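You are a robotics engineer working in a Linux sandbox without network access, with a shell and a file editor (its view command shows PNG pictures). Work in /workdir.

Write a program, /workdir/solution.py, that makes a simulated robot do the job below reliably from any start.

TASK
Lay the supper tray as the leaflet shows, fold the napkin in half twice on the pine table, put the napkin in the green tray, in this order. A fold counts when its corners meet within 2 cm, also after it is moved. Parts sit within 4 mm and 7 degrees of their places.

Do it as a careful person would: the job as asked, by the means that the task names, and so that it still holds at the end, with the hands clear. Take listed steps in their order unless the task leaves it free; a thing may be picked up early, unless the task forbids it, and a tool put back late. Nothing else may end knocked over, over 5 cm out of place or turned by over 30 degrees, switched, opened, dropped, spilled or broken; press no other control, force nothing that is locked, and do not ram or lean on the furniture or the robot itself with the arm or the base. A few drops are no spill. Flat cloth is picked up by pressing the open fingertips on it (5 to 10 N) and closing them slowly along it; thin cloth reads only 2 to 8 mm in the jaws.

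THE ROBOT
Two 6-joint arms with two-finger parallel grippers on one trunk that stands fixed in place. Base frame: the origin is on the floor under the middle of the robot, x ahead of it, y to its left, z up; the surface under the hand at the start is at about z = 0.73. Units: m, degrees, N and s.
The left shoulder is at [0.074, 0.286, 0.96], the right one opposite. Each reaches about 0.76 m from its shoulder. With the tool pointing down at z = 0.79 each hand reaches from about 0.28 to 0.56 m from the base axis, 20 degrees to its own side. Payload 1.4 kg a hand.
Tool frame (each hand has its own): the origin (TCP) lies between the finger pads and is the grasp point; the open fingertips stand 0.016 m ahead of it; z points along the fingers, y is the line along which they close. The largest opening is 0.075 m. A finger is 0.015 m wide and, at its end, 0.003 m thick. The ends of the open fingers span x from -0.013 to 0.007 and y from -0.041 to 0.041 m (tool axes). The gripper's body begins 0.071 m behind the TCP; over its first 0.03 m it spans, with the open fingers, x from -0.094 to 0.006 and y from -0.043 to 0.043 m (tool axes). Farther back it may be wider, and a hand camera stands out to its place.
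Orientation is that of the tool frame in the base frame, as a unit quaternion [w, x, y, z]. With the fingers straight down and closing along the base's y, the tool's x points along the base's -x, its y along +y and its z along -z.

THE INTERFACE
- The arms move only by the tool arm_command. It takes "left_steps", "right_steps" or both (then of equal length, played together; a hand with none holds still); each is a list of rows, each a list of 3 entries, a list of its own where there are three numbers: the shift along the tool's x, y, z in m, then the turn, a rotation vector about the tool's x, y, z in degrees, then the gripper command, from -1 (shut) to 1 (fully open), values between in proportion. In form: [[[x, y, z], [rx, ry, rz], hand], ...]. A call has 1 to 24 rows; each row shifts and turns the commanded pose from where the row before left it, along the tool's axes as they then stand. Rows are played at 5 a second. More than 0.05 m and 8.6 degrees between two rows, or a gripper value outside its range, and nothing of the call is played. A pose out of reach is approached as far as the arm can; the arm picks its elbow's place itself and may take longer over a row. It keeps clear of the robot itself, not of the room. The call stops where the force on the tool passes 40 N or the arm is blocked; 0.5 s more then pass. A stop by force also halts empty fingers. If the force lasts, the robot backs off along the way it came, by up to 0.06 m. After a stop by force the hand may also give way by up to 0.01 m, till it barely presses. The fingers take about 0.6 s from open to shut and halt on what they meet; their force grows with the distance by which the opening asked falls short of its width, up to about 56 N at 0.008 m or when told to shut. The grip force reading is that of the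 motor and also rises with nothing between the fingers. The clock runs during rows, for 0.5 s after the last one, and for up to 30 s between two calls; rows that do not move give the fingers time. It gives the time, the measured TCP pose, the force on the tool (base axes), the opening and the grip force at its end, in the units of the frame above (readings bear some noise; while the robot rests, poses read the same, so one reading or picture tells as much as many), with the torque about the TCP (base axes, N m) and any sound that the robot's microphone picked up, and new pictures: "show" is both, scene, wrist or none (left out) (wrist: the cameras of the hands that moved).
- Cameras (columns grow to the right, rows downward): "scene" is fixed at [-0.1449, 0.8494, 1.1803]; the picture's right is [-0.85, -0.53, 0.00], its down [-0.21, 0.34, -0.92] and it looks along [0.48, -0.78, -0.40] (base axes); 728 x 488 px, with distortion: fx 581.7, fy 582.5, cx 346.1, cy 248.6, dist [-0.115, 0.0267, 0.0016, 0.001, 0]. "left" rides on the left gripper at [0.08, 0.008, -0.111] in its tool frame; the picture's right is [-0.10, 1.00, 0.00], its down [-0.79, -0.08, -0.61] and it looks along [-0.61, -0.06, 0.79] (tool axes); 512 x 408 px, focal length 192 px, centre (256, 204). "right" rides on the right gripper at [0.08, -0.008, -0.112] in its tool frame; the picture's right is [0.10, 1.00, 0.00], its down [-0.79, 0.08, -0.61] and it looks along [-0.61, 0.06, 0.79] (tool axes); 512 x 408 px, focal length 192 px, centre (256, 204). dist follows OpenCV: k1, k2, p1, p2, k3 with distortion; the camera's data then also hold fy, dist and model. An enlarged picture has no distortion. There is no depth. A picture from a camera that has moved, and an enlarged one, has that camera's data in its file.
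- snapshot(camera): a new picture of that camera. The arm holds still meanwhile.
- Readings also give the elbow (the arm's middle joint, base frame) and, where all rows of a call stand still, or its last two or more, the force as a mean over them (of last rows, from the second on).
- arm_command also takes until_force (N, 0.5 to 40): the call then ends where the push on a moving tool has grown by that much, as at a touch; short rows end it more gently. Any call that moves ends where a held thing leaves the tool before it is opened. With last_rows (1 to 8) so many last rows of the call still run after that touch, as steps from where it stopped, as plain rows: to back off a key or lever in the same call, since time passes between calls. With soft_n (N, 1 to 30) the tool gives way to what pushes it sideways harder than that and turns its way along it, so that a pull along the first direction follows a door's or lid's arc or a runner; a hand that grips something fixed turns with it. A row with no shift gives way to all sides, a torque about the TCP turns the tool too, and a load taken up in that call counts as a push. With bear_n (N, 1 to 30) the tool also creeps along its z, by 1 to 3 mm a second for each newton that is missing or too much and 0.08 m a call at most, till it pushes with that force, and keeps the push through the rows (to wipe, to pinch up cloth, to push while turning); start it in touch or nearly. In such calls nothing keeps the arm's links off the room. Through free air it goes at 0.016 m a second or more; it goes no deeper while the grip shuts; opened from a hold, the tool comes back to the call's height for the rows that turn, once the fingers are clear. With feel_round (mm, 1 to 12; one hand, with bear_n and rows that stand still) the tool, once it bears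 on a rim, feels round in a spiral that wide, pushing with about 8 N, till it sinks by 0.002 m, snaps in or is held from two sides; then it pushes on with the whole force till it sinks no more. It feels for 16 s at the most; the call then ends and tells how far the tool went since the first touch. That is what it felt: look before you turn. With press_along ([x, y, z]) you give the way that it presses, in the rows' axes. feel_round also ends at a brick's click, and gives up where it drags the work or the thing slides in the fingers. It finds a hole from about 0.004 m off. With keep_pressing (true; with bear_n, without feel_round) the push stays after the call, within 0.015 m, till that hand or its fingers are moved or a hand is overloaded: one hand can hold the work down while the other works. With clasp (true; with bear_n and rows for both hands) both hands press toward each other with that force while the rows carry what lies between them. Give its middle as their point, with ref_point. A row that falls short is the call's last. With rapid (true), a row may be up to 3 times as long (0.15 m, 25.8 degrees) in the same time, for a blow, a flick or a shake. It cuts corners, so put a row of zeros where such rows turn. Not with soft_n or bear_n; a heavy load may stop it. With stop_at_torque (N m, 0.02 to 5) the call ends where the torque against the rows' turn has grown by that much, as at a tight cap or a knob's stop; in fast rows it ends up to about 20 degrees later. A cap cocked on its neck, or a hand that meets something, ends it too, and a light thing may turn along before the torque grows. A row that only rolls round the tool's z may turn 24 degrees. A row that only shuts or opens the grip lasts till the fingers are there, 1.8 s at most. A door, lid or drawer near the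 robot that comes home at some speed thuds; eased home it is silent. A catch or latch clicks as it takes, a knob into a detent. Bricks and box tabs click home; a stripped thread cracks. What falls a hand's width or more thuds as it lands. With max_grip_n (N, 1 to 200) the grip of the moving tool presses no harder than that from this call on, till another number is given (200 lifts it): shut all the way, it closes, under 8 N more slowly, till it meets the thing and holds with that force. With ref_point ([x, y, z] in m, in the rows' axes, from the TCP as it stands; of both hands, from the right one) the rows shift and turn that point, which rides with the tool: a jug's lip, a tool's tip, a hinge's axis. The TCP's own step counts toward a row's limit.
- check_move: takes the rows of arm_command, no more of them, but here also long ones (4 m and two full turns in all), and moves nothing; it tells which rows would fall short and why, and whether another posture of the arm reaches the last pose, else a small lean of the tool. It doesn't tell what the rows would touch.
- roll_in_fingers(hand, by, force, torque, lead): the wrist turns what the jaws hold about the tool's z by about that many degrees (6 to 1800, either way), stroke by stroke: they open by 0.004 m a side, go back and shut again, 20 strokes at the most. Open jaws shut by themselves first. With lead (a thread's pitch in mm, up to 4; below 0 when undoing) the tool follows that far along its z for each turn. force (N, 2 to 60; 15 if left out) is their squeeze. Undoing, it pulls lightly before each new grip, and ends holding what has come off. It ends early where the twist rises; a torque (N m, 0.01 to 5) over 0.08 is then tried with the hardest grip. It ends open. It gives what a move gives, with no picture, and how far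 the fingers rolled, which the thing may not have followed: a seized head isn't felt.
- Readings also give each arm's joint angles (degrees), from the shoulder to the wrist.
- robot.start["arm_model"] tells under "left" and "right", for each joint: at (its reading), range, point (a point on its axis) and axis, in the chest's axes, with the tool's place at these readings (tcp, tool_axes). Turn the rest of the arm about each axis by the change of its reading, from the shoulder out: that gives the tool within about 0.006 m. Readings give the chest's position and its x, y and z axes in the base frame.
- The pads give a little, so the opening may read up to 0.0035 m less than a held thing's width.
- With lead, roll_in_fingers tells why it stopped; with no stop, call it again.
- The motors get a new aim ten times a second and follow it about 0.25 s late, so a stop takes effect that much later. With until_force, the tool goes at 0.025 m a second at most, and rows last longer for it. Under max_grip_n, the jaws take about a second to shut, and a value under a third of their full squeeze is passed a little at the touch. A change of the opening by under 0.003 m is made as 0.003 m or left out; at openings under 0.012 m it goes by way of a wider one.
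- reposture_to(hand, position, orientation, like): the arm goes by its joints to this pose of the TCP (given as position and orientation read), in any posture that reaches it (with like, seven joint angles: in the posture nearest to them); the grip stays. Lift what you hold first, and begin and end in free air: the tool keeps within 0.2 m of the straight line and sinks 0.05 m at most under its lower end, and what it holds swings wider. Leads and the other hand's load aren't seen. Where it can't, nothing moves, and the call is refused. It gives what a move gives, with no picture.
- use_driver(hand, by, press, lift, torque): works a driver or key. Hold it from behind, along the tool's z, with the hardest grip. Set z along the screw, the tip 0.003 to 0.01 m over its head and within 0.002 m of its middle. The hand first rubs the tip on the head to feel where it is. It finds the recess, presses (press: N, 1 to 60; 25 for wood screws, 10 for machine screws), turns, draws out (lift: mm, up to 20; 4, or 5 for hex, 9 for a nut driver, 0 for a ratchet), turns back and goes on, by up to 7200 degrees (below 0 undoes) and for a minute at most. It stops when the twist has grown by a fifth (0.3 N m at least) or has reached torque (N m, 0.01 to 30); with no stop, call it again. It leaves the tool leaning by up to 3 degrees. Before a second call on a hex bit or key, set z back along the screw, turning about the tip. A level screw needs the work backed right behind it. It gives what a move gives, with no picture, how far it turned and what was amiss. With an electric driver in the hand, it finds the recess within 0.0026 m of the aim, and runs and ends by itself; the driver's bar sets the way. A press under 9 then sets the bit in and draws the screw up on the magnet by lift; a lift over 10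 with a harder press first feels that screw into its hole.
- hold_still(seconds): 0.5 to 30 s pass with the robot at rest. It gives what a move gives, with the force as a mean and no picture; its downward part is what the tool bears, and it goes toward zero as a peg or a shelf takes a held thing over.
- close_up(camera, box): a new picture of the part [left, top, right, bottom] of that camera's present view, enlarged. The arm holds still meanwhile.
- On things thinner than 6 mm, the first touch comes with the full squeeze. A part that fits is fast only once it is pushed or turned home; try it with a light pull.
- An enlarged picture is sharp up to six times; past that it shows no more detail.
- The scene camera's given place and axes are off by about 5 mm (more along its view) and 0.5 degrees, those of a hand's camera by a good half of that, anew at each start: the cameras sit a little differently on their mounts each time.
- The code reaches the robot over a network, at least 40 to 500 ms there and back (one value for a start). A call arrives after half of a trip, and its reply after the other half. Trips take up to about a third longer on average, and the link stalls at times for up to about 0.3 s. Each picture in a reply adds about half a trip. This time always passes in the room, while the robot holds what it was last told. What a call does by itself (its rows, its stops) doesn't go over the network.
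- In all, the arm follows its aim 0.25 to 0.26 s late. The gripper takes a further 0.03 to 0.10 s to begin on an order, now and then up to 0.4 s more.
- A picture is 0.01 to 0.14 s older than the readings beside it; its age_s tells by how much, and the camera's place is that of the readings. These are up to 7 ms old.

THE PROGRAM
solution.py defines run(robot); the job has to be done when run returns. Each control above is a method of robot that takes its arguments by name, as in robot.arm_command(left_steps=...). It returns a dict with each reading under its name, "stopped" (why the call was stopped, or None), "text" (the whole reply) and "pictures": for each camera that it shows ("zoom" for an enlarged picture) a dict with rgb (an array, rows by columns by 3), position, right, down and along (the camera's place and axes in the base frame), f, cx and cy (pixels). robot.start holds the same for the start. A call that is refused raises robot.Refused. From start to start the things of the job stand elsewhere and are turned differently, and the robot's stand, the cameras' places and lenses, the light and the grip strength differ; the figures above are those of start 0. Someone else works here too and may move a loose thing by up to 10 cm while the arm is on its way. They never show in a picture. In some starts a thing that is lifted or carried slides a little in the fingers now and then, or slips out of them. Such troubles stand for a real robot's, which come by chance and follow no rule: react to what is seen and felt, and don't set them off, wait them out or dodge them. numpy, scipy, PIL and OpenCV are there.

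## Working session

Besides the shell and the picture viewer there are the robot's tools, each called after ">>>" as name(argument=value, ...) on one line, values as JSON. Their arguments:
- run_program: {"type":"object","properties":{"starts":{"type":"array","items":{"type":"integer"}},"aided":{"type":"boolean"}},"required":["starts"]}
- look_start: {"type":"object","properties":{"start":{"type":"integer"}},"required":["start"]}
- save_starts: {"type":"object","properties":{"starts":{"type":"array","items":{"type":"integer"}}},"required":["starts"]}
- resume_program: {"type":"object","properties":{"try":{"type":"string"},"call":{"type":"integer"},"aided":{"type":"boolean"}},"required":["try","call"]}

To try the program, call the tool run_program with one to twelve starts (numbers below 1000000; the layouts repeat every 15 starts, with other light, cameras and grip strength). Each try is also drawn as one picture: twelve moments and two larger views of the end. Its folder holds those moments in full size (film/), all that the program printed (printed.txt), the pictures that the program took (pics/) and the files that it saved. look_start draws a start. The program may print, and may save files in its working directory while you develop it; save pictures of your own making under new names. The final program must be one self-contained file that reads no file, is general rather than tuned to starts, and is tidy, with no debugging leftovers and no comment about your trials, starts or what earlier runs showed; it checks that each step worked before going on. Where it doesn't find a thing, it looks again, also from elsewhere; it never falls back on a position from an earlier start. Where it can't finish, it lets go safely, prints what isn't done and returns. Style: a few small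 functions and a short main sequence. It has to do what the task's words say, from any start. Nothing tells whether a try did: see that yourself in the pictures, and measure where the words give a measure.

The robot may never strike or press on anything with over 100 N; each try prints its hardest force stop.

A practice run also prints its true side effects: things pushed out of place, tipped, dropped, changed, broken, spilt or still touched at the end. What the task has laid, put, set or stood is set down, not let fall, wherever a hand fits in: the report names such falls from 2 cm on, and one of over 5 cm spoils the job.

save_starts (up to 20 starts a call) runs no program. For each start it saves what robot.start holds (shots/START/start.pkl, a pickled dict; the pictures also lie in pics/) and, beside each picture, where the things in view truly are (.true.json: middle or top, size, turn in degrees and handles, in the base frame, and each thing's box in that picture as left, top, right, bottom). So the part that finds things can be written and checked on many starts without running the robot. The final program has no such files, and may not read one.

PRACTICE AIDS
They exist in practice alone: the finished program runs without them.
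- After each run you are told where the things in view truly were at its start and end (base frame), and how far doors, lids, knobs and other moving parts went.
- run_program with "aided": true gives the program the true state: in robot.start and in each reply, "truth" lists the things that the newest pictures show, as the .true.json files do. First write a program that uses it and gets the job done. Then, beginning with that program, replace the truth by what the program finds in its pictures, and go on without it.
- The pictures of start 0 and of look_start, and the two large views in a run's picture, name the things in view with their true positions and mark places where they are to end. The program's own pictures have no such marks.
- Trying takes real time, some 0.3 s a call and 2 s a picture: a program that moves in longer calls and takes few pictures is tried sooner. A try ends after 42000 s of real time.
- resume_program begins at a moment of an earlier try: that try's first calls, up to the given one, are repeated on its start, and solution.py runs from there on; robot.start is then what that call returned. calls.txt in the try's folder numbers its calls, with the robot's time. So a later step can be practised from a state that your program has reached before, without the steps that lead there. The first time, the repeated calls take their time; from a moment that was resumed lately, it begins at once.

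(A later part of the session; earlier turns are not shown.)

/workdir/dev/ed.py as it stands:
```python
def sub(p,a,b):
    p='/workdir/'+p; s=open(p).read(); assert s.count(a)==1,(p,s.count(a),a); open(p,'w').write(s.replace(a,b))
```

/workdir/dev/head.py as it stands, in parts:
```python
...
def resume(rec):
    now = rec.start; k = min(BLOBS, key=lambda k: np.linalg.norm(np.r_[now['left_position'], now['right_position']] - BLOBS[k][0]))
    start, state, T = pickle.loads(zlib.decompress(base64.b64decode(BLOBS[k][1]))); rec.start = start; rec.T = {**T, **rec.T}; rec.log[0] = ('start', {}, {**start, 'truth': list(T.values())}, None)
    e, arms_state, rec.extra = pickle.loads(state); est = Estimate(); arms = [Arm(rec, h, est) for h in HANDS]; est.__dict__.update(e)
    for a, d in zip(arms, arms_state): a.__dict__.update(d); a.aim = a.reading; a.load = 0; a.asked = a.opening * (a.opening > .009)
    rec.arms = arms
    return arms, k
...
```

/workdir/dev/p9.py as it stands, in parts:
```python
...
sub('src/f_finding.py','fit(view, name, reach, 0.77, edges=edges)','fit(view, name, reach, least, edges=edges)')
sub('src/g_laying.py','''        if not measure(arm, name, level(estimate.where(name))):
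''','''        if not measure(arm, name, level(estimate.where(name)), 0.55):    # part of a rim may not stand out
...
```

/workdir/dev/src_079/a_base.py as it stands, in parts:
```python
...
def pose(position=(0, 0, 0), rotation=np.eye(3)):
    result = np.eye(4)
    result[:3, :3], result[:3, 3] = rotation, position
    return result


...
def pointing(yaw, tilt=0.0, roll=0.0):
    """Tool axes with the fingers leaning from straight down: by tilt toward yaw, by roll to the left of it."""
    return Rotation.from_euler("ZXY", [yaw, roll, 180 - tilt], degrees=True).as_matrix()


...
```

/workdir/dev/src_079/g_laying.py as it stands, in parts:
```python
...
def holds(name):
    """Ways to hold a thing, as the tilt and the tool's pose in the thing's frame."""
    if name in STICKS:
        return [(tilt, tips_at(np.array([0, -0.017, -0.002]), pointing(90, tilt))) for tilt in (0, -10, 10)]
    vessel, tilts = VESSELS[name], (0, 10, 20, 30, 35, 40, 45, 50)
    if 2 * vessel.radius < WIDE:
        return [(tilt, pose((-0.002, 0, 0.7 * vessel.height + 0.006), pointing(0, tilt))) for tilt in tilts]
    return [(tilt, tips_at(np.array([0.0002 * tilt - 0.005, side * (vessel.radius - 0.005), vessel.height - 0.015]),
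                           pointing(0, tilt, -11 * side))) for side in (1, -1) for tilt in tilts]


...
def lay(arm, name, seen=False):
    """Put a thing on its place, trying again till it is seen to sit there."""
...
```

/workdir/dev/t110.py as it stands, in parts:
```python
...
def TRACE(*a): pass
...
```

```bash
cd /workdir; cat src/j_folding.py
```

```text
# ---------------------------------------------------------------- folding the napkin

GATHERING = 0.049    # the opening from which the jaws gather the first fold
INSET = 0.016        # how far from the napkin's sides they do so


def extent(values):
    if len(values) < 10:
        raise Failed("the napkin's edge is not in sight")
    return np.quantile(values, (0.002, 0.998))


def ends_of(view, frame, height=0.0):
    """Where the napkin begins and ends along this frame's y axis."""
    x, y = cloth_points(from_above(view, TABLE + height), frame).T
    TRACE("NOTE ends", np.round(extent(y[np.abs(x) < 0.02]) * 1e3))  # DEV
    return extent(y[np.abs(x) < 0.02])


def end_of_strip(view, frame, side):
    """How far the middle of the strip's left (1) or right (-1) end lies from this frame's origin."""
    x, y = cloth_points(from_above(view), frame).T
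    edge = extent(y[np.abs(x) < 0.02])[int(side > 0)]
    hem = extent(x[np.abs(y - edge + side * 0.025) < 0.01])[1]
    TRACE("NOTE end", round((hem - NAPKIN / 4) * 1e3), round(edge * 1e3))  # DEV
    return np.array([np.clip(hem - NAPKIN / 4, -0.015, 0.015), edge, 0])


def side_of(view, frame):
    """Of the napkin's side at this frame's origin: where it begins and ends along x, and where it lies along y."""
    masks = from_above(view)
    masks["cloth"] = ndimage.binary_dilation(masks["cloth"], iterations=7, mask=masks["pale"])    # seen flat, it pales
    x, y = cloth_points(masks, frame).T
    outward = y * view.arm.side
    near, far = extent(x[(outward < -0.02) & (outward > -0.06)])
    TRACE("side", view.arm.hand, round(near * 1e3), round(far * 1e3))  # DEV
    return near, far, view.arm.side * extent(outward[np.abs(x) < 0.03])[1]


def from_side(arm, frame, spot):
    """The tool's pose at this spot when it faces the napkin's side as squarely as the arm's reach allows."""
    for yaw in (90, 83, 76):
        with contextlib.suppress(Failed):
            choices = [frame[:3, :3] @ pointing(-arm.side * yaw, tilt) for tilt in range(5, 41, 5)]
            return tips_at(spot, reaching(arm, [spot, spot + HOVER * UP], choices, GATHERING))
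    raise Failed("the napkin is out of reach")


def aim_at_middle(arms, frame, biases):
    """The hands' poses on the middles of the napkin's two sides, and how much of each side's length is in rucks."""
    sides = {arm: frame @ pose((0, arm.side * NAPKIN / 2, 0)) for arm in arms}
    targets = {arm: from_side(arm, frame, apply(sides[arm], (0, -arm.side * INSET, CLOTH))) for arm in arms}
    rucks = {}
    for (arm, view), bias in zip(hover(targets, GATHERING).items(), biases):
        near, far, edge = side_of(view, sides[arm])
        if abs(edge) > 0.025 or abs(near + far) > 0.06:
            spread_napkin(arms, rucked=True)
            raise Failed("the napkin's side is not where it was seen")
        targets[arm] = from_side(arm, frame, apply(sides[arm], ((near + far) / 2 + bias, edge - arm.side * INSET, CLOTH)))
        rucks[arm] = NAPKIN - (far - near)
    return targets, rucks


def pinch_ridge(frame, targets):
    """Pinch up a ridge across the napkin; for each hand, how much more than half of the cloth lies beyond it."""
    press(targets, 9)
    for arm in targets:
        feel_height(arm, CLOTH)
    rub(targets, 0.018)
    TRACE("napkin", "gathered")  # DEV
    ease_off(targets, 0.005, 0.011)
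    reply, ridge = shut(list(targets), 0.009, show="wrist"), 0.021
    TRACE("napkin", "pinched")  # DEV
    return np.array([side_of(look(arm, reply), pose(tip(arm) + arm.side * INSET * frame[:3, 1], frame[:3, :3]))[1]
                     for arm in targets]) + ridge - NAPKIN / 2


def take_by_middle(arms):
    """Spread the napkin and pinch up its middle line, one hand at each side; its frame and the hands' poses."""
    biases = np.zeros(2)
    for leeway in np.linspace(0, 0.005, 9):    # each try leaves a crease
        frame = spread_napkin(arms, rucked=leeway > 0)
        targets, rucks = aim_at_middle(arms, frame, biases)
        rucked = {arm: targets[arm] for arm in arms if not -0.018 < rucks[arm] < 0.01 + 4 * leeway}
        if not rucked:
            skews = pinch_ridge(frame, targets)
            if np.ptp([*skews, 0]) < 0.0095 + leeway and all(0.0004 < arm.opening < 0.004 for arm in arms):
                return frame, targets
            biases = np.clip(biases + 0.004 * np.sign(skews) * (np.abs(skews) > 0.008), -0.005, 0.005)
        print("Trying the first fold again:", "the napkin is rucked" if rucked else "its middle line was missed")
        smooth(rucked or targets)
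    raise Failed("the fingers do not get hold of the napkin's middle line")


def rub(targets, opening):
    """Slowly close or open the fingers while they press at these poses."""
    stroke({arm: [(target, width, arm.load) for width in np.linspace(arm.asked, opening, 7)[1:]]
            for arm, target in targets.items()})


def smooth(targets):
    """Draw a ridge flat by opening the fingers while they press on either side of it."""
    grip(list(targets), 0.032)
    press(targets, 9)
    rub(targets, WIDE)
    TRACE("napkin", "smoothed")  # DEV
    ease_off(targets, 0.01, 0.03, HOVER)


def place_for_strip(arm):
    """Where the napkin is to lie after its first fold: beyond the tray, its left end in easy reach of this arm."""
    def strain(middles, yaw):
        wrist = middles + (apply(flat_pose(0, 0, 0, yaw), (-0.085, 0.14, 0)) - arm.chain.points[0])[:2]
        too_far = np.maximum(np.linalg.norm(wrist, axis=1) - 0.455, 0)
        return (0.0004 * yaw) ** 2 + 0.015 * (middles[:, 1] - wish[1, 3]) ** 2 + 0.013 * too_far ** 2

    gaps = {"green tray": 0.05, "tray": 0.022, "stand": 0.025, "leaflet": 0.005}
    wish = flat_pose(arm.estimate.get("tray")[0] + 0.22, -0.125)
    return free_place(arm.estimate, (0.1, NAPKIN / 2), gaps, wish, strain)[0]


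def fold_across(arms):
    """The first fold: lift the napkin by its middle line and lay it down with both halves trailing."""
    estimate, place = arms[0].estimate, place_for_strip(arms[1])
    TRACE("NOTE strip", np.round(place[:2, 3] - [estimate.get("tray")[0], 0], 3), round(yaw_of(place[:3, 0])))  # DEV
    frame, targets = take_by_middle(arms)
    axes = {arm: frame[:3, :3].T @ targets[arm][:3, :3] for arm in arms}
    half = np.linalg.norm(tip(arms[0]) - tip(arms[1])) / 2 + 0.001
    hem = apply(place, np.linspace((0.1, -half, 0.005), (0.1, half, 0.005), 9))
    run = np.clip(min(box_gaps(estimate, hem + 0.05 * UP, ["leaflet"]).min() - 0.045,
                      0.66 - np.linalg.norm((hem[0] - arms[1].chain.points[0])[:2])), 0, 0.04)
    TRACE("NOTE strip", "run", round(run * 1e3))  # DEV

    def station(arm, base, x, height, lean):
        point = apply(base, (x, arm.side * half, height))
        leans = sorted(range(0, 61, 5), key=lambda other: abs(other - lean))
        return tips_at(point, reaching(arm, [point], [base[:3, :3] @ leaned(axes[arm], AHEAD, a) for a in leans], 0))

    move({arm: [shifted(arm.tool(), 0.04 * UP), station(arm, frame, 0, 0.175, 10),
                station(arm, place, 0.1 + run, 0.17, 40)] for arm in arms}, step=0.02)
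    check_held(arms)
    # On this arc the cloth stays taut, so its hems trail and can't buckle under.
    way = [(0.095 + run, 0.15, 40), (0.0, 0.128, 40), (-0.052, 0.085, 35), (-0.078, 0.035, 25), (-0.09, 0.012, 25)]
    move({arm: [station(arm, place, *stop) for stop in way] for arm in arms}, step=0.02)
    check_held(arms)
    move({arm: [shifted(arm.tool(), (-0.002, 0, 0.004))] for arm in arms}, opening=0.016)
    move({arm: [shifted(arm.tool(), by) for by in ((-0.006, 0, 0.025), (0, 0, 0.075))] for arm in arms}, step=0.015)
    expect_napkin(arms, place[:3, 3])


def scoop_end(arm, end):
    """Gather both layers at this frame's origin: one finger holds them down, the other sweeps in from the table.

    It tells the hand's axes, and how far beyond the strip's middle line the hand holds.
    """
    wide, narrow, force, depth = 0.052, 0.022, 6, 0.044
    axes = reaching(arm, [apply(end, (0, -0.02, height)) for height in (0, HOVER)],
                    [end[:3, :3] @ pointing(0, tilt) for tilt in range(20, 36, 2)], wide)

    def sweep(opening):
        rolled = leaned(axes, -end[:3, 1], np.degrees(step / opening))
        return finger_at(apply(end, (0, -depth, 2 * CLOTH)), rolled, -end[:3, 1], opening)

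    # A thin hold means that the cloth slid away under the inner finger, so that finger is then set lower.
    for step, thinnest, straight_hem in ((0.002, 0.00205, 1), (0.001, 0.0018, 0), (0.0014, 0.0014, 0)):
        end = end @ pose(end_of_strip(hover({arm: sweep(wide)}, wide)[arm], end, 1) * (straight_hem, 1, 1))
        press({arm: sweep(wide)}, force)
        feel_height(arm, CLOTH)
        TRACE("tips", arm)  # DEV
        stroke({arm: [(sweep(opening), opening, force) for opening in np.linspace(wide, narrow, 8)[1:]]})
        ease_off({arm: advanced(arm.tool(), 0.3 * difference(arm.tool(), sweep(narrow)))}, 0.004, 0.008)
        TRACE("tips", arm)  # DEV
        shut([arm], 0.007)
        TRACE("tips", arm)  # DEV
        TRACE("picture0", arm)  # DEV
        TRACE("napkin", "scooped")  # DEV
        if thinnest < arm.opening < 0.004:
            return axes, (tip(arm) - end[:3, 3]) @ end[:3, 0]
        grip([arm], narrow, 2)
        move({arm: [shifted(arm.tool(), HOVER * UP)]}, step=0.012)
    raise Failed("the fingers do not hold the two layers neatly")


def find_folded(arms, shares, within):
    """The frame of the napkin, which should be folded to these shares of its depth and width."""
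    corners, model = find_napkin(arms)[0], SQUARE * (*shares, 0) * NAPKIN / 2
    frame = frame_of(corners, model)
    if np.linalg.norm(corners - apply(frame, model), axis=1).max() > within:
        raise Failed("the napkin's corners do not meet")
    return frame


def crease(arm, edge, spots, yaw, opening):
    """Press the fold at this frame's origin flat, with the fingertips at these spots."""
    def target(x, y):
        point = apply(edge, (x, y, 3 * CLOTH))
        choices = [edge[:3, :3] @ pointing(yaw, tilt) for tilt in (10, 15, 20, 25, 30, 35, 5)]
        return {arm: tips_at(point, reaching(arm, [point, point + HOVER * UP], choices, opening))}

    edge = edge @ pose(ends_of(hover(target(0, -0.02), opening)[arm], edge, 0.008)[1] * LEFT)
    for spot in spots:
        move({arm: [shifted(target(*spot)[arm], 0.04 * UP)]})
        press(target(*spot), 8)
        ease_off(target(*spot), 0.01, 0.025, 0.04)


def stripe_gaps(view, end):
    """Where along this frame's x axis the stripe next to the napkin's open end is covered or bent."""
    x, y = ((GRID[from_above(view, TABLE + 4 * CLOTH)["white"]] - end[:2, 3]) @ end[:2, :2]).T
    bins, lines = np.linspace(-0.06, 0.06, 16), []
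    for skew in np.arange(-0.25, 0.26, 0.05):
        cells = np.histogram2d(x, y - skew * x, (bins, np.linspace(0.018, 0.066, 13)))[0]
        lines += list((cells[:, 1:] + cells[:, :-1]).T > 0)
    return bins[1:][~max(lines, key=np.sum)] - 0.004


def skim(arm, way, opening):
    """Go down from the first of these poses to the second, and on through the others close above the cloth."""
    move({arm: way[:1]}, opening=opening)
    move({arm: way[1:2]}, step=0.012)
    steer({arm: way[1]})
    move({arm: way[2:]}, step=0.008)


def lay_wings(arm, end):
    """Where a corner of the top layer stays turned back, hook a finger under it and tip it over; the end's frame."""
    arc = np.array([(0.03, 0.105, 0.06), (0.03, 0.105, 0.011), (0.04, 0.062, 0.01), (0.045, 0.055, 0.022),
                    (0.047, 0.04, 0.029), (0.05, 0.02, 0.022), (0.05, 0.005, 0.012), (0.05, -0.02, 0.011),
                    (0.05, -0.02, 0.06)])
    choices = [leaned(pointing(0, tilt), -LEFT, lean) for lean in (20, 10, 0) for tilt in (20, 15, 25, 30, 10, 35, 5)]
    side = 0
    for _ in range(4):
        above = apply(end, (0, 0.04, 0.04))
        axes = reaching(arm, [above + HOVER * UP], [end[:3, :3] @ pointing(0, tilt) for tilt in (20, 25, 30)], 0.016)
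        view = look(arm, move({arm: [tips_at(above + HOVER * UP, axes)]}, opening=0.016, show="wrist"))
        end = end @ pose(ends_of(view, end)[0] * LEFT)
        gaps = stripe_gaps(view, end)
        TRACE("NOTE gaps", np.round(gaps * 1e3))  # DEV
        TRACE("napkin", "wings")  # DEV
        if not len(gaps):
            break
        side = -side if side and np.ptp(gaps) > 0.06 else np.copysign(1, gaps.mean())
        points = apply(end, arc * (side, 1, 1))
        axes = reaching(arm, points, [end[:3, :3] @ choice for choice in choices], 0)
        skim(arm, [tips_at(point, axes) for point in points], 0.0)
    return end


def press_corner(arm, end):
    """Stroke the outermost corner out and press it down, as it may have been bent."""
    points = apply(end, [(0.035, 0.055, 0.05), (0.035, 0.055, 0.011), (0.063, 0.022, 0.01)])
    axes = reaching(arm, points, [end[:3, :3] @ pointing(0, tilt) for tilt in (20, 15, 25, 30, 10, 35, 5)], 0.028)
    skim(arm, [tips_at(point, axes) for point in points], 0.028)
    target = tips_at(points[-1] - 0.007 * UP, axes)
    stroke({arm: [(target, arm.asked, force) for force in (0, 3, 6, 8, 8)]})
    ease_off({arm: target}, 0.01, 0.025, HOVER)


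def fold_along(arms):
    """The second fold: roll the strip's left end over to its right end, low above the cloth, and stroke it out."""
    left, right = arms
    strip = find_folded(arms, (0.48, 1), 0.02)
    TRACE("napkin", "FOLD1")  # DEV
    move({left: [lookout(0.3, 0.2, 1.02, -10, 15)]})
    # Left round, the first fold is a stiff tube that would wind up instead of bending over.
    crease(right, strip @ flat_pose(-0.24 * NAPKIN, 0.08, 0, 90), [(x, -0.012) for x in (-0.05, -0.03, 0.03, 0.05)], -90, 0.04)
    TRACE("napkin", "pressed")  # DEV
    axes, beyond = scoop_end(right, strip @ pose(NAPKIN / 2 * LEFT))
    end = strip @ pose(-NAPKIN / 2 * LEFT)
    last = reaching(right, [apply(end, (0, y, 0.01)) for y in (-0.02, 0.04)],
                    [end[:3, :3] @ pointing(0, tilt) for tilt in (20, 25, 30, 15)], 0.016)

    def station(y, height):
        point, share = apply(end, (beyond + 0.003, y, height)), np.interp(y, (0.12, 0.25), (1, 0))
        return tips_at(point, reaching(right, [point], [turn(share * turn_of(last @ axes.T)) @ axes], 0))

    way = [(0.279, 0.034), (0.244, 0.052), (0.14, 0.052), (0.08, 0.045)]
    for stops in (way, way[-1:], way[-1:]):
        reply = move({right: [station(*stop) for stop in stops]}, step=0.012, show="wrist")
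        check_held([right])
        slid = end_of_strip(look(right, reply), end, -1)
        end = end @ pose(slid)
        if slid[1] > -0.012:
            break
    move({right: [station(0.047, 0.045), station(0.035, 0.018)]}, step=0.012)
    TRACE("napkin", "down")  # DEV
    move({right: [station(0.033, 0.013)]}, step=0.006, opening=0.016)
    move({right: [station(-0.0225, 0.011), station(-0.0225, 0.06)]}, step=0.012)
    end = lay_wings(right, end)
    press_corner(right, end)
    expect_napkin(arms, apply(end, (0, NAPKIN / 4, 0)))
    TRACE("scene", apply(end, (0, 0.08, 0)), 0.14)  # DEV


def take_by_fold(arm, edge):
    """Slide one finger under the fold at this frame's origin and shut the other on it; the hand's tilt."""
    wide, lift, outward = 0.04, 0.027, edge[:3, 1]
    axes = reaching(arm, [apply(edge, (0, y, z)) for y, z in ((-0.03, 0.02), (0, 0.02), (0, 0.02 + HOVER))],
                    [edge[:3, :3] @ leaned(pointing(0, tilt), -LEFT, lean)
                     for lean in (58, 52, 45) for tilt in np.arange(5, 41, 2.5)], wide)

    def below(y, height=0.002, opening=wide, flatter=0):
        return finger_at(apply(edge, (0, y, height)), leaned(axes, -outward, flatter), outward, opening)

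    more = next((more for more in (8, 4) if ease_of(arm, below(-0.008, lift, 0, more), 0) > 0.7), 0)
    TRACE("NOTE more", more)  # DEV
    # A thin hold has only the outer layer. A fold that has no overhang gets one when its foot is pushed in.
    for depth, thinnest in ((0.019, 0.00185), (0.029, 0.0016), (0.036, 0.001)):
        fold = ends_of(hover({arm: below(0.012)}, wide)[arm], edge, 0.008)[1]
        if abs(fold) > 0.03:
            raise Failed("the fold is not where it was seen")
        press({arm: below(fold + 0.01)}, 2.5)
        felt = (arm.tool() - below(0))[2, 3]
        stroke({arm: [(below(fold + y, felt + 0.002), wide, 0.3) for y in np.linspace(0.01, -depth - 0.003, 6)]})
        TRACE("drift", "under", {arm: below(fold - depth, felt + 0.002)})  # DEV
        TRACE("tips", arm)  # DEV
        # The better the jaws are in line with the cloth, the less they roll its outer layer round the fold.
        rows = [(0.008, wide, more / 2)] + [(lift - 0.3 * width, width, more) for width in np.linspace(wide, 0, 7)]
        stroke({arm: [(below(fold - depth, felt + height, width, flatter), width, 0) for height, width, flatter in rows]})
        TRACE("tips", arm)  # DEV
        TRACE("HELD", round(arm.opening * 1e3, 1))  # DEV
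        TRACE("napkin", "held")  # DEV
        if arm.opening > thinnest:
            return np.degrees(np.arcsin(edge[:3, 0] @ axes[:, 2]))
        grip([arm], wide, 2)
        move({arm: [below(fold + 0.015, felt + lift)]}, step=0.015)
    raise Failed("the fingers do not get hold of the fold")


def draw_into_tray(arm, tilt):
    """Draw the napkin over the green tray's rim, its open end trailing, and lay it down inside."""
    green = arm.estimate.where("green tray")

    def station(y, height, lean):
        for ahead, back, raised in itertools.product((0, 0.01, 0.025), range(0, 41, 8), (0, 12, 24)):
            axes = green[:3, :3] @ leaned(pointing(0, tilt - back), -LEFT, lean - raised)
            target = tips_at(apply(green, (ahead, y, height)), axes)
            if ease_of(arm, target, 0.016) > 0.6 and allowed(arm, [shifted(target, -0.005 * AHEAD)], arm.asked):
                TRACE("station", ahead, back, raised)  # DEV
                return target
        raise Failed("the green tray is out of reach")

    move({arm: [shifted(arm.tool(), (0, 0.02, 0.03))]}, step=0.012)
    for stop in [(-0.17, 0.075, 42), (-0.07, 0.065, 42), (0, 0.055, 42), (0.066, 0.04, 30), (0.07, 0.025, 25)]:
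        move({arm: [station(*stop)]}, step=0.016)
        check_held([arm])
    TRACE("scene", tip(arm) - (0, 0.06, 0.02), 0.17)  # DEV
    TRACE("napkin", "carried")  # DEV
    grip([arm], 0.016, 2)
    for stop in [(0.1, 0.07, 25), (0.08, 0.13, 12)]:
        move({arm: [station(*stop)]}, step=0.02)


def put_away(arms):
    """Crease the napkin's last fold, take it there and put it in the green tray."""
    left, right = arms
    edge = find_folded(arms, (0.48, 0.51), 0.027) @ pose(NAPKIN / 4 * LEFT)
    TRACE("napkin", "FOLD2")  # DEV
    crease(right, edge, [(x, -0.02) for x in (0.04, -0.04, 0)], 0, 0.014)    # so that it can't roll when it is gripped
    TRACE("napkin", "creased")  # DEV
    if np.linalg.norm((edge[:3, 3] - left.chain.points[0])[:2]) > 0.655:    # too far for the left hand
        spot = apply(edge, (0, -0.025, 2 * CLOTH))
        pull({right: [(spot, spot + 0.06 * edge[:3, 1])]})
        edge = edge @ pose(0.06 * LEFT)
        TRACE("napkin", "drawn")  # DEV
    move({right: [shifted(right.tool(), (-0.035, 0, 0.065)), lookout(0.33, -0.33, 0.95, 20, 5)]})
    TRACE("scene", edge[:3, 3], 0.12)  # DEV
    draw_into_tray(left, take_by_fold(left, edge))
    inside = np.abs(cloth_points(overview(arms), left.estimate.where("green tray"))).max(axis=1) < GREEN_HALF + 0.01
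    TRACE("NOTE inside", round(inside.mean(), 3), len(inside))  # DEV
    TRACE("scene", left.estimate.get("green tray")[:3], 0.14)  # DEV
    TRACE("napkin", "TRAY")  # DEV
    if inside.mean() < 0.95:
        raise Failed("the napkin is not inside the green tray")
```

```bash
cd /workdir; cat src/f_finding.py; cat dev/x.sh; cat dev/head.py
```

```text
# ---------------------------------------------------------------- finding a way

HOVER = 0.05
CLEAR = TABLE + 0.11    # a hand at this height passes over all that stands on the table


@functools.cache
def hand_points(opening):
    """Points all over the hand, in the tool's frame."""
    return np.concatenate([np.linspace(a, b, 5) for piece in gripper_pieces(opening) + WRIST
                           for a, b in itertools.combinations(np.array(piece), 2)])


def box_gaps(estimate, points, names):
    """How far each point stays from the nearest of these boxes."""
    gaps = np.ones(len(points))
    for name in estimate.slots.keys() & names:
        local, box = apply(np.linalg.inv(estimate.where(name)), points), BOXES[name]
        beside = (np.abs(local[:, :2] - np.outer(local[:, 2], (box.slope, 0))) - box.half).max(axis=1)
        gaps = np.minimum(gaps, np.maximum(beside, local[:, 2] - box.height))
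    return gaps


def clearance(estimate, points, but=None):
    """How far the points stay from the wall, the leaflet and the vessels."""
    gaps = [points[:, 1].min() - estimate.get("wall")[0], box_gaps(estimate, points, ["leaflet"]).min()]
    for name in VESSELS.keys() & estimate.slots.keys() - {but}:
        x, y, z = (points - estimate.get(name)[:3]).T
        gaps.append(np.maximum(np.hypot(x, y) - VESSELS[name].radius, z - VESSELS[name].height).min())
    return min(gaps)


def plan_way(arm, begin, end, points, heights, load=None):
    """The lowest, and then the straightest, way on which these points of the tool pass the other things."""
    def gap(frame):
        return clearance(arm.estimate, apply(frame, points), load)

    way = (end - begin)[:3, 3]
    halfway = arm.tool((arm.joints_for(begin)[0] + arm.joints_for(end)[0]) / 2)[:3, :3]
    asides = sorted(np.arange(-6, 7) * 0.02, key=abs)
    usable = functools.cache(lambda up: allowed(arm, [shifted(frame, up * UP) for frame in (begin, end)], arm.opening))
    for height, aside, share in itertools.product(heights, asides, (0.5, 0.25, 0.75)):
        if aside and not usable(height):
            continue
        bend = pose(begin[:3, 3] + share * way + aside * unit(np.cross(UP, way)), halfway)
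        if load:
            bend[:3, :3] = advanced(begin, share * difference(begin, end))[:3, :3]
        path = [shifted(frame, height * UP) for frame in (begin, bend, end)]
        needed = min(0.012, gap(path[0]) - 0.002, gap(path[2]) - 0.002)
        if all(gap(advanced(a, part * difference(a, b))) > needed for a, b in zip(path, path[1:])
               for part in np.linspace(0, 1, 9)) and allowed(arm, path, arm.opening):
            TRACE("way", height, share, round(aside, 2), round(needed, 3))  # DEV
            return path
    raise Failed("there is no free way for the hand")


def travel(arm, target, opening):
    """Take the empty hand up, across and down to a pose."""
    begin, end = (shifted(frame, max(0, CLEAR - frame[2, 3]) * UP) for frame in (arm.tool(), target))
    path = plan_way(arm, begin, end, hand_points(max(opening, arm.opening)), (0, -0.02, -0.035))
    move({arm: path + [target] * (not np.allclose(path[-1], target))}, opening=opening)


def overlook(arm, point, distance=0.32):
    """A pose from which the hand's camera has the point in the middle of its free view."""
    yaw = yaw_of(point - arm.chain.points[0])
    sight = arm.mount[:3, 3] + distance * np.array([-0.2, 0, 0.98])
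    targets = [pose(point - pointing(yaw, tilt) @ sight, pointing(yaw, tilt)) for tilt in range(-10, 46, 5)]
    return max(targets, key=lambda target: min(arm.room(target), 25))


# ---------------------------------------------------------------- finding the tableware

# How uncertain the place and the turn of a thing are.
STANDING = [0.02, 0.02, 0.0005, 0.01, 0.01, 1e-4]
PERCHED = [0.01, 0.01, 0.003, 0.08, 0.08, 1e-4]
LYING = [0.02, 0.02, 0.001, 0.015, 1e-4, 0.1]
HELD = [0.003, 0.003, 0.003, 0.03, 0.03, 0.03]
# Places to look at, in the tray's frame.
SEARCHED = [(0.17, 0, 0), (0.29, 0, 0), (0, 0.27, 0), (0, 0.38, 0), (0.2, 0.15, 0), (0, 0.15, 0), (0, 0, 0)]


def place_of(estimate, name):
    return estimate.where("tray") @ pose(PLACES[name])


def within_reach(arm):
    return np.linalg.norm(GRID - arm.chain.points[0, :2], axis=2) < 0.72


def spot_vessel(view, name):
    """The place with the best round rim of the right size and colour."""
    vessel = VESSELS[name]
    masks = from_above(view, TABLE + vessel.height)
    dx, dy = np.gradient(cv2.GaussianBlur(np.log(masks["rgb"] + 10), (0, 0), 0.8), axis=(0, 1))
    grain = np.sum((dx + 1j * dy) ** 2, axis=2) / (np.sum(dx ** 2 + dy ** 2, axis=2) + 0.003) * masks["seen"]
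    cells = np.add.outer(np.arange(-30, 31), 1j * np.arange(-30, 31)) * CELL
    ring = np.exp(-((np.abs(cells) - vessel.radius) / CELL) ** 2)
    roundness = signal.fftconvolve(grain, ring * np.exp(-2j * np.angle(cells)) / ring.sum(), "same").real
    colour, napkin = (cv2.GaussianBlur(np.float32(masks[key]), (0, 0), 0.7 * vessel.radius / CELL)
                      for key in (vessel.colour, "blue"))
    score = roundness * np.minimum(colour / (0.1 if vessel.colour == "navy" else 0.3), 1)
    score *= (napkin < 0.2) & within_reach(view.arm)
    cell = np.unravel_index(score.argmax(), score.shape)
    TRACE("spot", name, round(score[cell], 2), round(colour[cell], 2), GRID[cell])  # DEV
    return flat_pose(*GRID[cell]) if score[cell] > 0.35 else None


def spot_stick(view, name):
    """The pose of the best pale line, other than the one that the other chopstick makes."""
    estimate, height = view.arm.estimate, TABLE + STAND_TOP + STICK_THICK / 2
    masks = from_above(view, height)
    pale = np.log(masks["rgb"].min(axis=2) + 10)
    ridge = masks["seen"] & (cv2.morphologyEx(pale, cv2.MORPH_TOPHAT, np.ones((7, 7))) > 0.16)
    ridge &= within_reach(view.arm) & ~ndimage.binary_closing(masks["blue"], iterations=5)
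    for other in set(STICKS) & estimate.slots.keys() - {name}:
        local = np.abs((GRID - estimate.get(other)[:2]) @ estimate.where(other)[:2, :2])
        ridge &= (local[..., 0] > 0.007) | (local[..., 1] > STICK_HALF + 0.01)
    ground = masks["wood"] | masks["brown"] | masks["red"] | masks["blue"]
    score, x, y, yaw = best_match(ridge, ground, masks["seen"], [rectangle(0.002, STICK_HALF)], range(-50, 51, 2))
    TRACE("spot", name, np.round([score, x, y, yaw], 3))  # DEV
    if score < 0.3:
        return None
    across, along = np.meshgrid(np.arange(-5, 6) * CELL, np.arange(-70, 71) * CELL)
    band = apply(flat_pose(x, y, height, yaw), np.dstack([across, along, 0 * along]))
    ridge, brown, red, seen = (sample(mask, (band[..., 1::-1] - GRID[0, 0, ::-1]) / CELL) > 0.5
                               for mask in (ridge, masks["brown"], masks["red"], masks["seen"]))
    # The thick end is where the line begins; what shows beside the line tells what it lies on.
    end = 8 + np.correlate(ridge[:, 4:7].any(axis=1), np.r_[np.full(8, -2.0), np.ones(24)])[:70].argmax()
    if not seen[end - 4, 5]:
        return None
    rails = brown[end:end + 52].any() and brown[end + 52:end + 105].any()
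    support = REST_TOP if red[end:].mean() > 0.2 else STAND_TOP if rails else 0
    end = view.on_plane(view.pixels(band[end, 5:6]), TABLE + support + STICK_THICK / 2)[0]
    return flat_pose(*end, yaw) @ pose((0, STICK_HALF, 0))


def look(arm, reply=None):
    """The reply's picture, or else a new one; the trays in it tell the arm's present errors."""
    view = View(arm, reply["pictures"][arm.hand]) if reply else glance(arm)
    view.trays = [name for name in TRAYS if fit(view, name, 0.007, 0.45)]
    return view


def measure(arm, name, frame, least=0.77):
    """Find a thing close to where it is expected, in an enlarged picture; in the fingers it may have slid down."""
    estimate = arm.estimate
    view = glance(arm, np.concatenate([apply(frame, BODIES[name] + margin) for margin in circle(0.018, 4)]))
    outlines = STICK_OUTLINES if name in STICKS else [held_edges(name) if holding(arm) else EDGES[name]]
    if holding(arm):
        sigma, guesses = HELD, [(0.004, 0), (0.008, 0), (0.008, -0.01 * UP)]
    elif name in STICKS:
        sigma, guesses = LYING, [(0.006, along * frame[:3, 1]) for along in (0, 0.008, -0.008, 0.016)]
    else:
        on_tray = box_gaps(estimate, frame[None, :3, 3], ["tray"])[0] < 0.02
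        sigma, guesses = PERCHED if on_tray else STANDING, [(0.008, 0), (0.004, 0)]
    for (reach, offset), edges in itertools.product(guesses, outlines):
        estimate.put(name, shifted(frame, offset), sigma)
        if name in VESSELS and fit(view, name, reach, least, edges=edges):
            return True
        if (name in STICKS and fit(view, name, reach, 0.75, edges=edges + 4 * edges[2:3])
                and fit(view, name, 0.002, edges=4 * edges[2:3])):
            return True
    estimate.put(name, frame, sigma)
    return False


def find(view, name):
    """Search the whole view for a piece of tableware; chopsticks side by side on their rests hide each other."""
    arm = view.arm
    frames = [spot_vessel(view, name)] if name in VESSELS else [spot_stick(view, name), place_of(arm.estimate, name)]
    return any(measure(arm, name, frame) for frame in frames if frame is not None)


def search(arm, names):
    """Look where the things were seen last, and then from elsewhere, till they are found."""
    estimate, missing = arm.estimate, list(names)
    tray = estimate.where("tray")
    points = [estimate.get(name)[:3] - 0.04 * LEFT * (name not in VESSELS)
              for name in names + ["stand"] * (names[0] in STICKS) if name in estimate.slots]
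    for x, y, _ in points + list(apply(tray, SEARCHED if names[0] in VESSELS else SEARCHED[2:])):
        travel(arm, overlook(arm, np.array([max(x, 0.28), max(y, tray[1, 3] - 0.03), TABLE])), WIDE)
        view = look(arm)
        missing = [name for name in missing if not find(view, name)]
        if not missing:
            return
    raise Failed(f"the {missing[0]} was not found")


#!/bin/bash
# x.sh exp.py 'V-dict' states...
echo "V = $2" > /workdir/dev/v.py; e=$1; shift; shift; python3 /workdir/dev/build.py $e+v.py "$@"


# ================================================================ dev harness
import sys, pickle, time, traceback, base64, zlib
np.set_printoptions(linewidth=200, suppress=True, precision=4)
A = np.array
class Rec:
    def __init__(s, robot):
        s.r = robot; s.start = robot.start; s.Refused = robot.Refused; s.log = [('start', {}, robot.start, None)]; s.last = dict(robot.start); s.arms = []; s.T = {}; s.note(robot.start); s.extra = {}; s.t0 = time.time()
    def note(s, r):
        st = [t for t in r.get('truth') or [] if t['name'] == 'long chopstick']
        if st: s.T['sticks'] = st
        for t in r.get('truth') or []: s.T[t['name']] = t
    def state(s):
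        if not s.arms: return None
        e = s.arms[0].estimate
        return pickle.dumps((e.__dict__, [{k: v for k, v in a.__dict__.items() if k not in ('robot', 'estimate', 'chain')} for a in s.arms], s.extra))
    def __getattr__(s, n):
        def f(**k):
            st = s.state()
            if time.time() - s.t0 > 2700: raise RuntimeError('wall time')
            r = getattr(s.r, n)(**k); s.last.update(r); s.note(r)
            q = dict(r); q['pictures'] = {c: {**p, 'rgb': cv2.imencode('.jpg', p['rgb'], [cv2.IMWRITE_JPEG_QUALITY, 94, cv2.IMWRITE_JPEG_SAMPLING_FACTOR, cv2.IMWRITE_JPEG_SAMPLING_FACTOR_444])[1].ravel()} for c, p in (r.get('pictures') or {}).items()}
            s.log.append((n, k, q, st))
            o = {a: b for a, b in k.items() if not a.endswith('_steps') and b != 'none'}
            if 't' in r and n != 'snapshot':
                print('#%d t=%.1f' % (len(s.log) - 1, r['t']), o or '', r.get('stopped') or '', *['%s%d %s F%s o=%.1f g=%.0f' % (h[0], len(k[h + '_steps']), np.round(r[h + '_position'], 3), r[h + '_force'], r[h + '_opening'] * 1e3, r[h + '_grip_force']) for h in HANDS if h + '_steps' in k])
            elif n == 'check_move': 'fall short' in r['text'] and print('#%d' % (len(s.log) - 1), r['text'][:110])
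            else: print('#%d' % (len(s.log) - 1), n, o)
            return r
        return f
REC = [None]
def TRACE(kind, *a):
    if kind == 'fit':
        view, name, mean, points, pixels, found, matched, res = a
        d = difference(view.arm.tool(), view.arm.tool(mean=mean)); e = view.arm.estimate
        print('   fit', view.arm.hand[0], name, len(found), int(found.sum()), int(matched), round(float(np.median(abs(res))), 2), 'arm', np.round(d[:3] * 1e3, 1), np.round(np.degrees(d[3:]), 1), 'at', np.round(e.get(name, mean)[:3], 4), np.round(np.degrees(e.get(name, mean)[3:]), 1))
    elif kind == 'final':
        for n in PLACES: print('FINAL', end=''); TRACE('error', a[0], n)
        print()
    elif kind == 'picture0': a[0].robot.snapshot(camera=a[0].hand)
    elif kind == 'arms': REC[0].arms = a[0]
    elif kind == 'picture': a[0].robot.snapshot(camera=a[0].hand); TRACE('error', *a)
    elif kind == 'error':
        arm, n = a; e = arm.estimate; T = REC[0].T
        if 'supper tray' not in T: return
        tr = T['supper tray']; W = np.linalg.inv(flat_pose(*tr['centre'][:2], TABLE, tr['yaw'] + 90)); L = np.linalg.inv(e.where('tray')) @ e.where(n)
        h = VESSELS[n].height / 2 if n in VESSELS else 0; c = apply(L, [0, 0, h])
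        t = T[n] if n in VESSELS else min(T['sticks'], key=lambda t: np.linalg.norm(apply(W, t['centre']) - c))
        print('   ERR', n, 'est-true', np.round((c - apply(W, t['centre'])) * 1e3, 1), 'true-place', np.round((apply(W, t['centre']) - PLACES[n] - UP * h) * 1e3, 1), 'tilt', round(lean_of(L), 1), t.get('tilt'), 'yaw', round(yaw_of(L[:3, 0]), 1), t.get('yaw'))
    elif kind == 'drift': print('   drift', a[0], *['%s%s' % ((d[:3] * 1e3).round(1), np.degrees(d[3:]).round(1)) for d in (difference(g, m.tool()) for m, g in a[1].items())])
    elif kind == 'tips': a[0].robot.close_up(camera=a[0].hand, box=[126, 70, 386, 278])
    elif kind == 'napkin':
        t = REC[0].T.get('napkin')
        if t: print('  napkin', a[0], t['own_corners'], t['top_z'], t['lies_open'])
    elif kind == 'corners':
        t = REC[0].T.get('napkin'); print('   corners', (a[0][:, :2] * 1e3).round().astype(int).tolist(), *[(np.array(x) * 1).tolist() for x in a[1:]])
        if t: print('  napkin seen', t['own_corners'], t['top_z'], t['lies_open'])
    elif kind == 'caught':
        T = REC[0].T
        if 'napkin' in T: g = T['green tray']; print('   NOTE caught', np.round(apply(np.linalg.inv(flat_pose(*g['centre'][:2], TABLE, g['yaw'] + 90)), T['napkin']['own_corners'][2]) * 1e3), g['centre'], g['yaw'], g.get('tilt'))
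    elif kind == 'scene': scene_zoom(*a)
    elif kind == 'truth':
        for n in a:
            t = REC[0].T.get(n)
            for t in (t if isinstance(t, list) else [t] if t else []): print('   TRUTH', n, {k: v for k, v in t.items() if k not in ('name', 'box', 'size', 'corners')})
    else: print('  ', kind, *a)
def scene_zoom(p, w):
    r = REC[0]; c = r.start['pictures']['scene']; d = A(p) - c['position']
    x, y = d @ c['right'] / (d @ c['along']), d @ c['down'] / (d @ c['along']); s = 1 + c['dist'][0] * (x * x + y * y)
    u = A([c['f'] * x * s + c['cx'], c['f'] * y * s + c['cy']]); h = w * c['f'] / np.linalg.norm(d); H, W = c['rgb'].shape[:2]
    try: r.close_up(camera='scene', box=[int(max(0, u[0] - h)), int(max(0, u[1] - h * .67)), int(min(W, u[0] + h)), int(min(H, u[1] + h * .67))])
    except r.Refused as e: print(e)
def resume(rec):
    now = rec.start; k = min(BLOBS, key=lambda k: np.linalg.norm(np.r_[now['left_position'], now['right_position']] - BLOBS[k][0]))
    start, state, T = pickle.loads(zlib.decompress(base64.b64decode(BLOBS[k][1]))); rec.start = start; rec.T = {**T, **rec.T}; rec.log[0] = ('start', {}, {**start, 'truth': list(T.values())}, None)
    e, arms_state, rec.extra = pickle.loads(state); est = Estimate(); arms = [Arm(rec, h, est) for h in HANDS]; est.__dict__.update(e)
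    for a, d in zip(arms, arms_state): a.__dict__.update(d); a.aim = a.reading; a.load = 0; a.asked = a.opening * (a.opening > .009)
    rec.arms = arms
    return arms, k
_run = globals().get('run')
def run(robot):
    sys.stdout = open('out.txt', 'w', buffering=1)
    rec = REC[0] = Rec(robot); t0 = time.time(); c0 = time.process_time()
    try: (globals().get('main') or _run)(rec)
    except Exception: traceback.print_exc(file=sys.stdout)
    finally: pickle.dump(rec.log, open('log.pkl', 'wb')); print('wall', time.time() - t0, 'cpu', time.process_time() - c0)
```

```bash
cd /workdir/dev; python3 - <<'E'
from ed import sub
sub('src/g_laying.py','''        return [(tilt, pose((-0.002, 0, 0.7 * vessel.height + 0.006), pointing(0, tilt))) for tilt in tilts]
''','''        # A tall one can also be taken at arm's length, with the very fingertips.
        grips = [(tilt, 0) for tilt in tilts] + [(55, 0.006), (60, 0.006), (60, 0.011)] * (vessel.height > 0.05)
        return [(tilt, pose((-0.002 - back, 0, 0.7 * vessel.height + 0.006 + 0.45 * back), pointing(0, tilt)))
                for tilt, back in grips]
''')
E
grep -n "can't be reached" -B8 ../runs/079_start290/out.txt | head -40; cat e41.py | head -20; sed -n 1,200p ../src/c_seeing.py | grep -n "def \|class "
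```

```text
186-   way 0 0.5 0.0 0.012
187-#87 t=139.9   r7 [ 0.607 -0.305  0.912] F[1.9, -0.5, 0.5] o=75.0 g=0
188-#88 snapshot {'camera': 'right'}
189-   spot tea cup 0.42 0.2 [ 0.77  -0.408]
190-#89 close_up {'camera': 'right', 'box': [166, 121, 230, 185]}
191-   fit r tea cup 71 71 70 0.17 arm [ 0.   0.  -0.4] [0.  0.1 0. ] at [ 0.7729 -0.4102  0.7301] [ 0.1 -0.1  0. ]
192-   off tea cup [356.8 -34.4  -5. ] 0.1
193-#90 t=142.8   r2 [ 0.607 -0.305  0.912] F[1.1, -0.6, -0.1] o=75.0 g=0
194:Trying the tea cup again: the tea cup can't be reached
195-   way 0 0.5 0.0 0.012
196-#92 t=145.6   r3 [ 0.651 -0.306  0.899] F[-4.4, -0.3, 0.0] o=75.0 g=0
197-#93 snapshot {'camera': 'right'}
198-   spot tea cup 0.44 0.19 [ 0.77 -0.41]
199-#94 close_up {'camera': 'right', 'box': [146, 78, 214, 151]}
200-   fit r tea cup 73 73 73 0.17 arm [-0.  -0.  -0.1] [-0.  0. -0.] at [ 0.7736 -0.4109  0.73  ] [ 0.1 -0.  -0. ]
201-   off tea cup [357.5 -35.1  -5. ] 0.1
202-#95 t=148.4   r2 [ 0.651 -0.305  0.899] F[-0.9, -0.1, 0.9] o=75.0 g=0
203:Trying the tea cup again: the tea cup can't be reached
204-   way 0 0.5 0.0 0.012
205-#97 t=151.2   r3 [ 0.65  -0.304  0.895] F[-0.8, 0.9, 0.3] o=75.0 g=0
206-#98 snapshot {'camera': 'right'}
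207-   spot tea cup 0.45 0.2 [ 0.77 -0.41]
208-#99 close_up {'camera': 'right', 'box': [145, 82, 213, 153]}
209-   fit r tea cup 73 73 73 0.17 arm [-0.  -0.  -0.1] [-0.  0.  0.] at [ 0.7736 -0.4109  0.73  ] [ 0.1 -0.1  0. ]
210-   off tea cup [357.5 -35.1  -5. ] 0.1
211-#100 t=154.0   r2 [ 0.65  -0.304  0.895] F[-1.9, 0.0, -0.7] o=75.0 g=0
212:Trying the tea cup again: the tea cup can't be reached
213-   way 0 0.5 0.0 0.012
214-#102 t=156.7   r3 [ 0.656 -0.304  0.897] F[-4.7, 0.9, 0.4] o=75.0 g=0
215-#103 snapshot {'camera': 'right'}
216-   spot tea cup 0.49 0.19 [ 0.77 -0.41]
217-#104 close_up {'camera': 'right', 'box': [143, 75, 213, 149]}
218-   fit r tea cup 73 73 72 0.17 arm [-0.   0.  -0.1] [-0.  0.  0.] at [ 0.7734 -0.4114  0.73  ] [ 0.1 -0.1 -0. ]
219-   off tea cup [357.3 -35.6  -5. ] 0.1
220-#105 t=159.6   r2 [ 0.656 -0.304  0.897] F[-0.9, -0.7, -0.7] o=75.0 g=0
221:Trying the tea cup again: the tea cup can't be reached
222-   way 0 0.5 0.0 0.012
223-#107 t=162.4   r3 [ 0.656 -0.303  0.896] F[5.1, 0.6, 0.7] o=75.0 g=0
224-#108 snapshot {'camera': 'right'}
225-   spot tea cup 0.48 0.2 [ 0.77 -0.41]
def iron_corner(arm, end):
    points = apply(end, [(0.035, 0.055, 0.05), (0.035, 0.055, 0.011), (V['x'] + .003, V['y'] - .003, 0.01), (V['x'], V['y'], 3 * CLOTH)])
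    axes = reaching(arm, points, [end[:3, :3] @ pointing(V['yaw'], tilt) for tilt in (20, 15, 25, 30, 10, 35, 5)], V['w'])
    way = [tips_at(point, axes) for point in points]
    move({arm: way[:1]}, opening=V['w'])
    move({arm: way[1:2]}, step=0.012)
    steer({arm: way[1]})
    move({arm: way[2:3]}, step=0.008)
    TRACE('tips', arm); TRACE('napkin', 'stroked')
    stroke({arm: [(way[3], arm.asked, force) for force in (0, 3, 6, 8, 8, 8)]})
    TRACE('tips', arm); TRACE('napkin', 'pressed')
    ease_off({arm: way[3]}, 0.01, 0.025, HOVER)
    TRACE('tips', arm); TRACE('napkin', 'ironed')
def main(r):
    arms, k = resume(r); left, right = arms
    c = A(r.T['napkin']['own_corners']); print('  napkin start', c.tolist())
    yaw = yaw_of(right.tool()[:3, 2])
    end = flat_pose(*tip(right)[:2], TABLE, yaw) @ pose((0, -0.04, 0))
    end = end @ pose(end_of_strip(look(right), end, -1))
    print('end', end[:3, 3], yaw, np.round(apply(np.linalg.inv(end), c) * 1e3))
3:class Arm:
11:    def __init__(self, robot, hand, estimate):
24:    def anchor(self):
26:        def residuals(mean):
30:    def read(self, reply):
36:    def follow(self, reading):
42:    def tool(self, joints=None, mean=None):
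47:    def camera_in_tool(self, mean=None):
51:    def joints_for(self, target):
59:    def reading_for(self, target):
63:    def bend(self, joints):
69:    def room(self, target):
77:    def nearer(self, target, by):
80:    def check_reach(self, target):
84:    def drawn_in(self, reading):
93:def camera_reading(picture):
98:def hues(rgb):
104:def colour_gains(rgb):
117:class View:
120:    def __init__(self, arm, picture):
125:    def camera(self, mean=None):
128:    def pixels(self, points, camera=None):
132:    def on_plane(self, pixels, z):
137:    def open_pixels(self):
146:    def colours(self):
166:def sample(image, pixels):
171:def find_edge(view, edge, camera, reach, clear):
198:def unhidden(view, name):
```

```bash
cd /workdir/dev; cat > e42.py <<'E'
def main(r):
    arms, k = resume(r); left, right = arms
    lay(right, 'tea cup')
    TRACE('error', right, 'tea cup')
E
./x.sh e42.py "dict()" 079_start290:87; sed -n 1,97p ../src/c_seeing.py
```

```text
# ---------------------------------------------------------------- seeing

class Arm:
    """One arm with the estimate of its errors."""

    # Joint offsets, shift of the base, shift of the tool, shift and turn of the camera.
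    SIGMA = np.r_[np.radians([0.5, 1, 1, 4, 3, 4]), [0.02] * 3, [0.006] * 3, [0.003] * 3, [0.005] * 3]
    # What those leave unexplained; it changes as the joints move.
    SLACK = np.array([0.0012] * 3 + [0.004] * 3)

    def __init__(self, robot, hand, estimate):
        start = robot.start
        self.robot, self.hand, self.estimate, self.slack = robot, hand, estimate, hand + " slack"
        self.chain = Chain(start["arm_model"][hand], np.array(start["chest position"]))
        self.joints, self.side = self.chain.home, 1 if hand == "left" else -1
        estimate.reset(hand, 0.0, self.SIGMA)
        estimate.reset(self.slack, 0.0, self.SLACK)
        self.read(start)
        self.aim, self.asked, self.load = self.reading, self.opening, 0.0
        self.mount = np.linalg.inv(self.reading) @ camera_reading(start["pictures"][hand])
        self.gains = colour_gains(start["pictures"][hand]["rgb"])
        self.anchor()

    def anchor(self):
        """Take in that the fingertips lie within some millimetres of their reading."""
        def residuals(mean):
            return (self.tool(mean=mean) - self.reading)[:3, 3] / 0.007
        self.estimate.update(residuals, [self.hand], 9)

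    def read(self, reply):
        w, x, y, z = reply[self.hand + "_orientation"]
        self.opening = reply[self.hand + "_opening"]
        self.force = np.array(reply.get(self.hand + "_mean force", reply[self.hand + "_force"]))
        self.follow(pose(reply[self.hand + "_position"], Rotation.from_quat([x, y, z, w]).as_matrix()))

    def follow(self, reading):
        joints = self.chain.inverse(reading, self.joints)[0]
        kept = np.exp(-np.linalg.norm(joints - self.joints))
        self.estimate.fade(self.slack, kept, self.SLACK * np.sqrt(1 - kept ** 2))
        self.reading, self.joints = reading, joints

    def tool(self, joints=None, mean=None):
        errors, slack = self.estimate.get(self.hand, mean), self.estimate.get(self.slack, mean)
        frame = self.chain.forward((self.joints if joints is None else joints) + errors[:6])[0]
        return pose(apply(frame, errors[9:12]) + errors[6:9] + slack[:3], turn(slack[3:]) @ frame[:3, :3])

    def camera_in_tool(self, mean=None):
        errors = self.estimate.get(self.hand, mean)
        return pose(self.mount[:3, 3] + errors[12:15], turn(errors[15:]) @ self.mount[:3, :3])

    def joints_for(self, target):
        """The joint readings at which the tool truly has this pose, and the distance left over."""
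        errors, slack = self.estimate.get(self.hand), self.estimate.get(self.slack)
        rotation = turn(-slack[3:]) @ target[:3, :3]
        position = target[:3, 3] - slack[:3] - errors[6:9] - rotation @ errors[9:12]
        joints, miss = self.chain.inverse(pose(position, rotation), self.chain.home)
        return joints - errors[:6], miss

    def reading_for(self, target):
        joints = self.joints_for(target)[0]
        return self.chain.forward(joints)[0] @ np.linalg.inv(self.tool(joints)) @ target

    def bend(self, joints):
        """The elbow's angle, less a margin for how far the wrist truly lies from where it reads."""
        shift = np.r_[self.estimate.get(self.hand)[6:9], 0, 0, 0]
        change = np.linalg.pinv(self.chain.forward(joints)[1])[2] @ shift
        return joints[2] + min(0.75 * change, -0.5 * change)

    def room(self, target):
        """Degrees left to the nearest joint limit, or to a stretched elbow; below 0 out of reach."""
        joints, miss = self.joints_for(target)
        if miss > 1e-3:
            return -90.0
        low, high = self.chain.limits.T
        return np.degrees(min(*(joints - low), *(high - joints), 2 * (self.bend(joints) - STRETCHED)))

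    def nearer(self, target, by):
        return shifted(target, by * unit((self.chain.points[0] - target[:3, 3]) * (1, 1, 0)))

    def check_reach(self, target):
        if self.room(target) < 0 and self.room(self.nearer(target, 0.012)) < 0:
            raise Failed("a pose is out of reach")

    def drawn_in(self, reading):
        """This reading, or one nearer to the shoulder if it would stretch the elbow."""
        for _ in range(20):
            if self.bend(self.chain.inverse(reading, self.joints)[0]) > STRETCHED - 0.02:
                break
            reading = self.nearer(reading, 0.004)
        return reading


def camera_reading(picture):
    axes = np.c_[picture["right"], picture["down"], picture["along"]]
    return pose(picture["position"], turn(turn_of(axes)))

Traceback (most recent call last):
  File "/workdir/dev/build.py", line 9, in <module>
    run,call=x.split(':'); log=pickle.load(open('/workdir/runs/%s/log.pkl'%run.replace('_','_start'),'rb')); call=int(call)
                                           ~~~~^^^^^^^^^^^^^^^^^^^^^^^^^^^^^^^^^^^^^^^^^^^^^^^^^^^^^^^^^^^
FileNotFoundError: [Errno 2] No such file or directory: '/workdir/runs/079_startstart290/log.pkl'
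```

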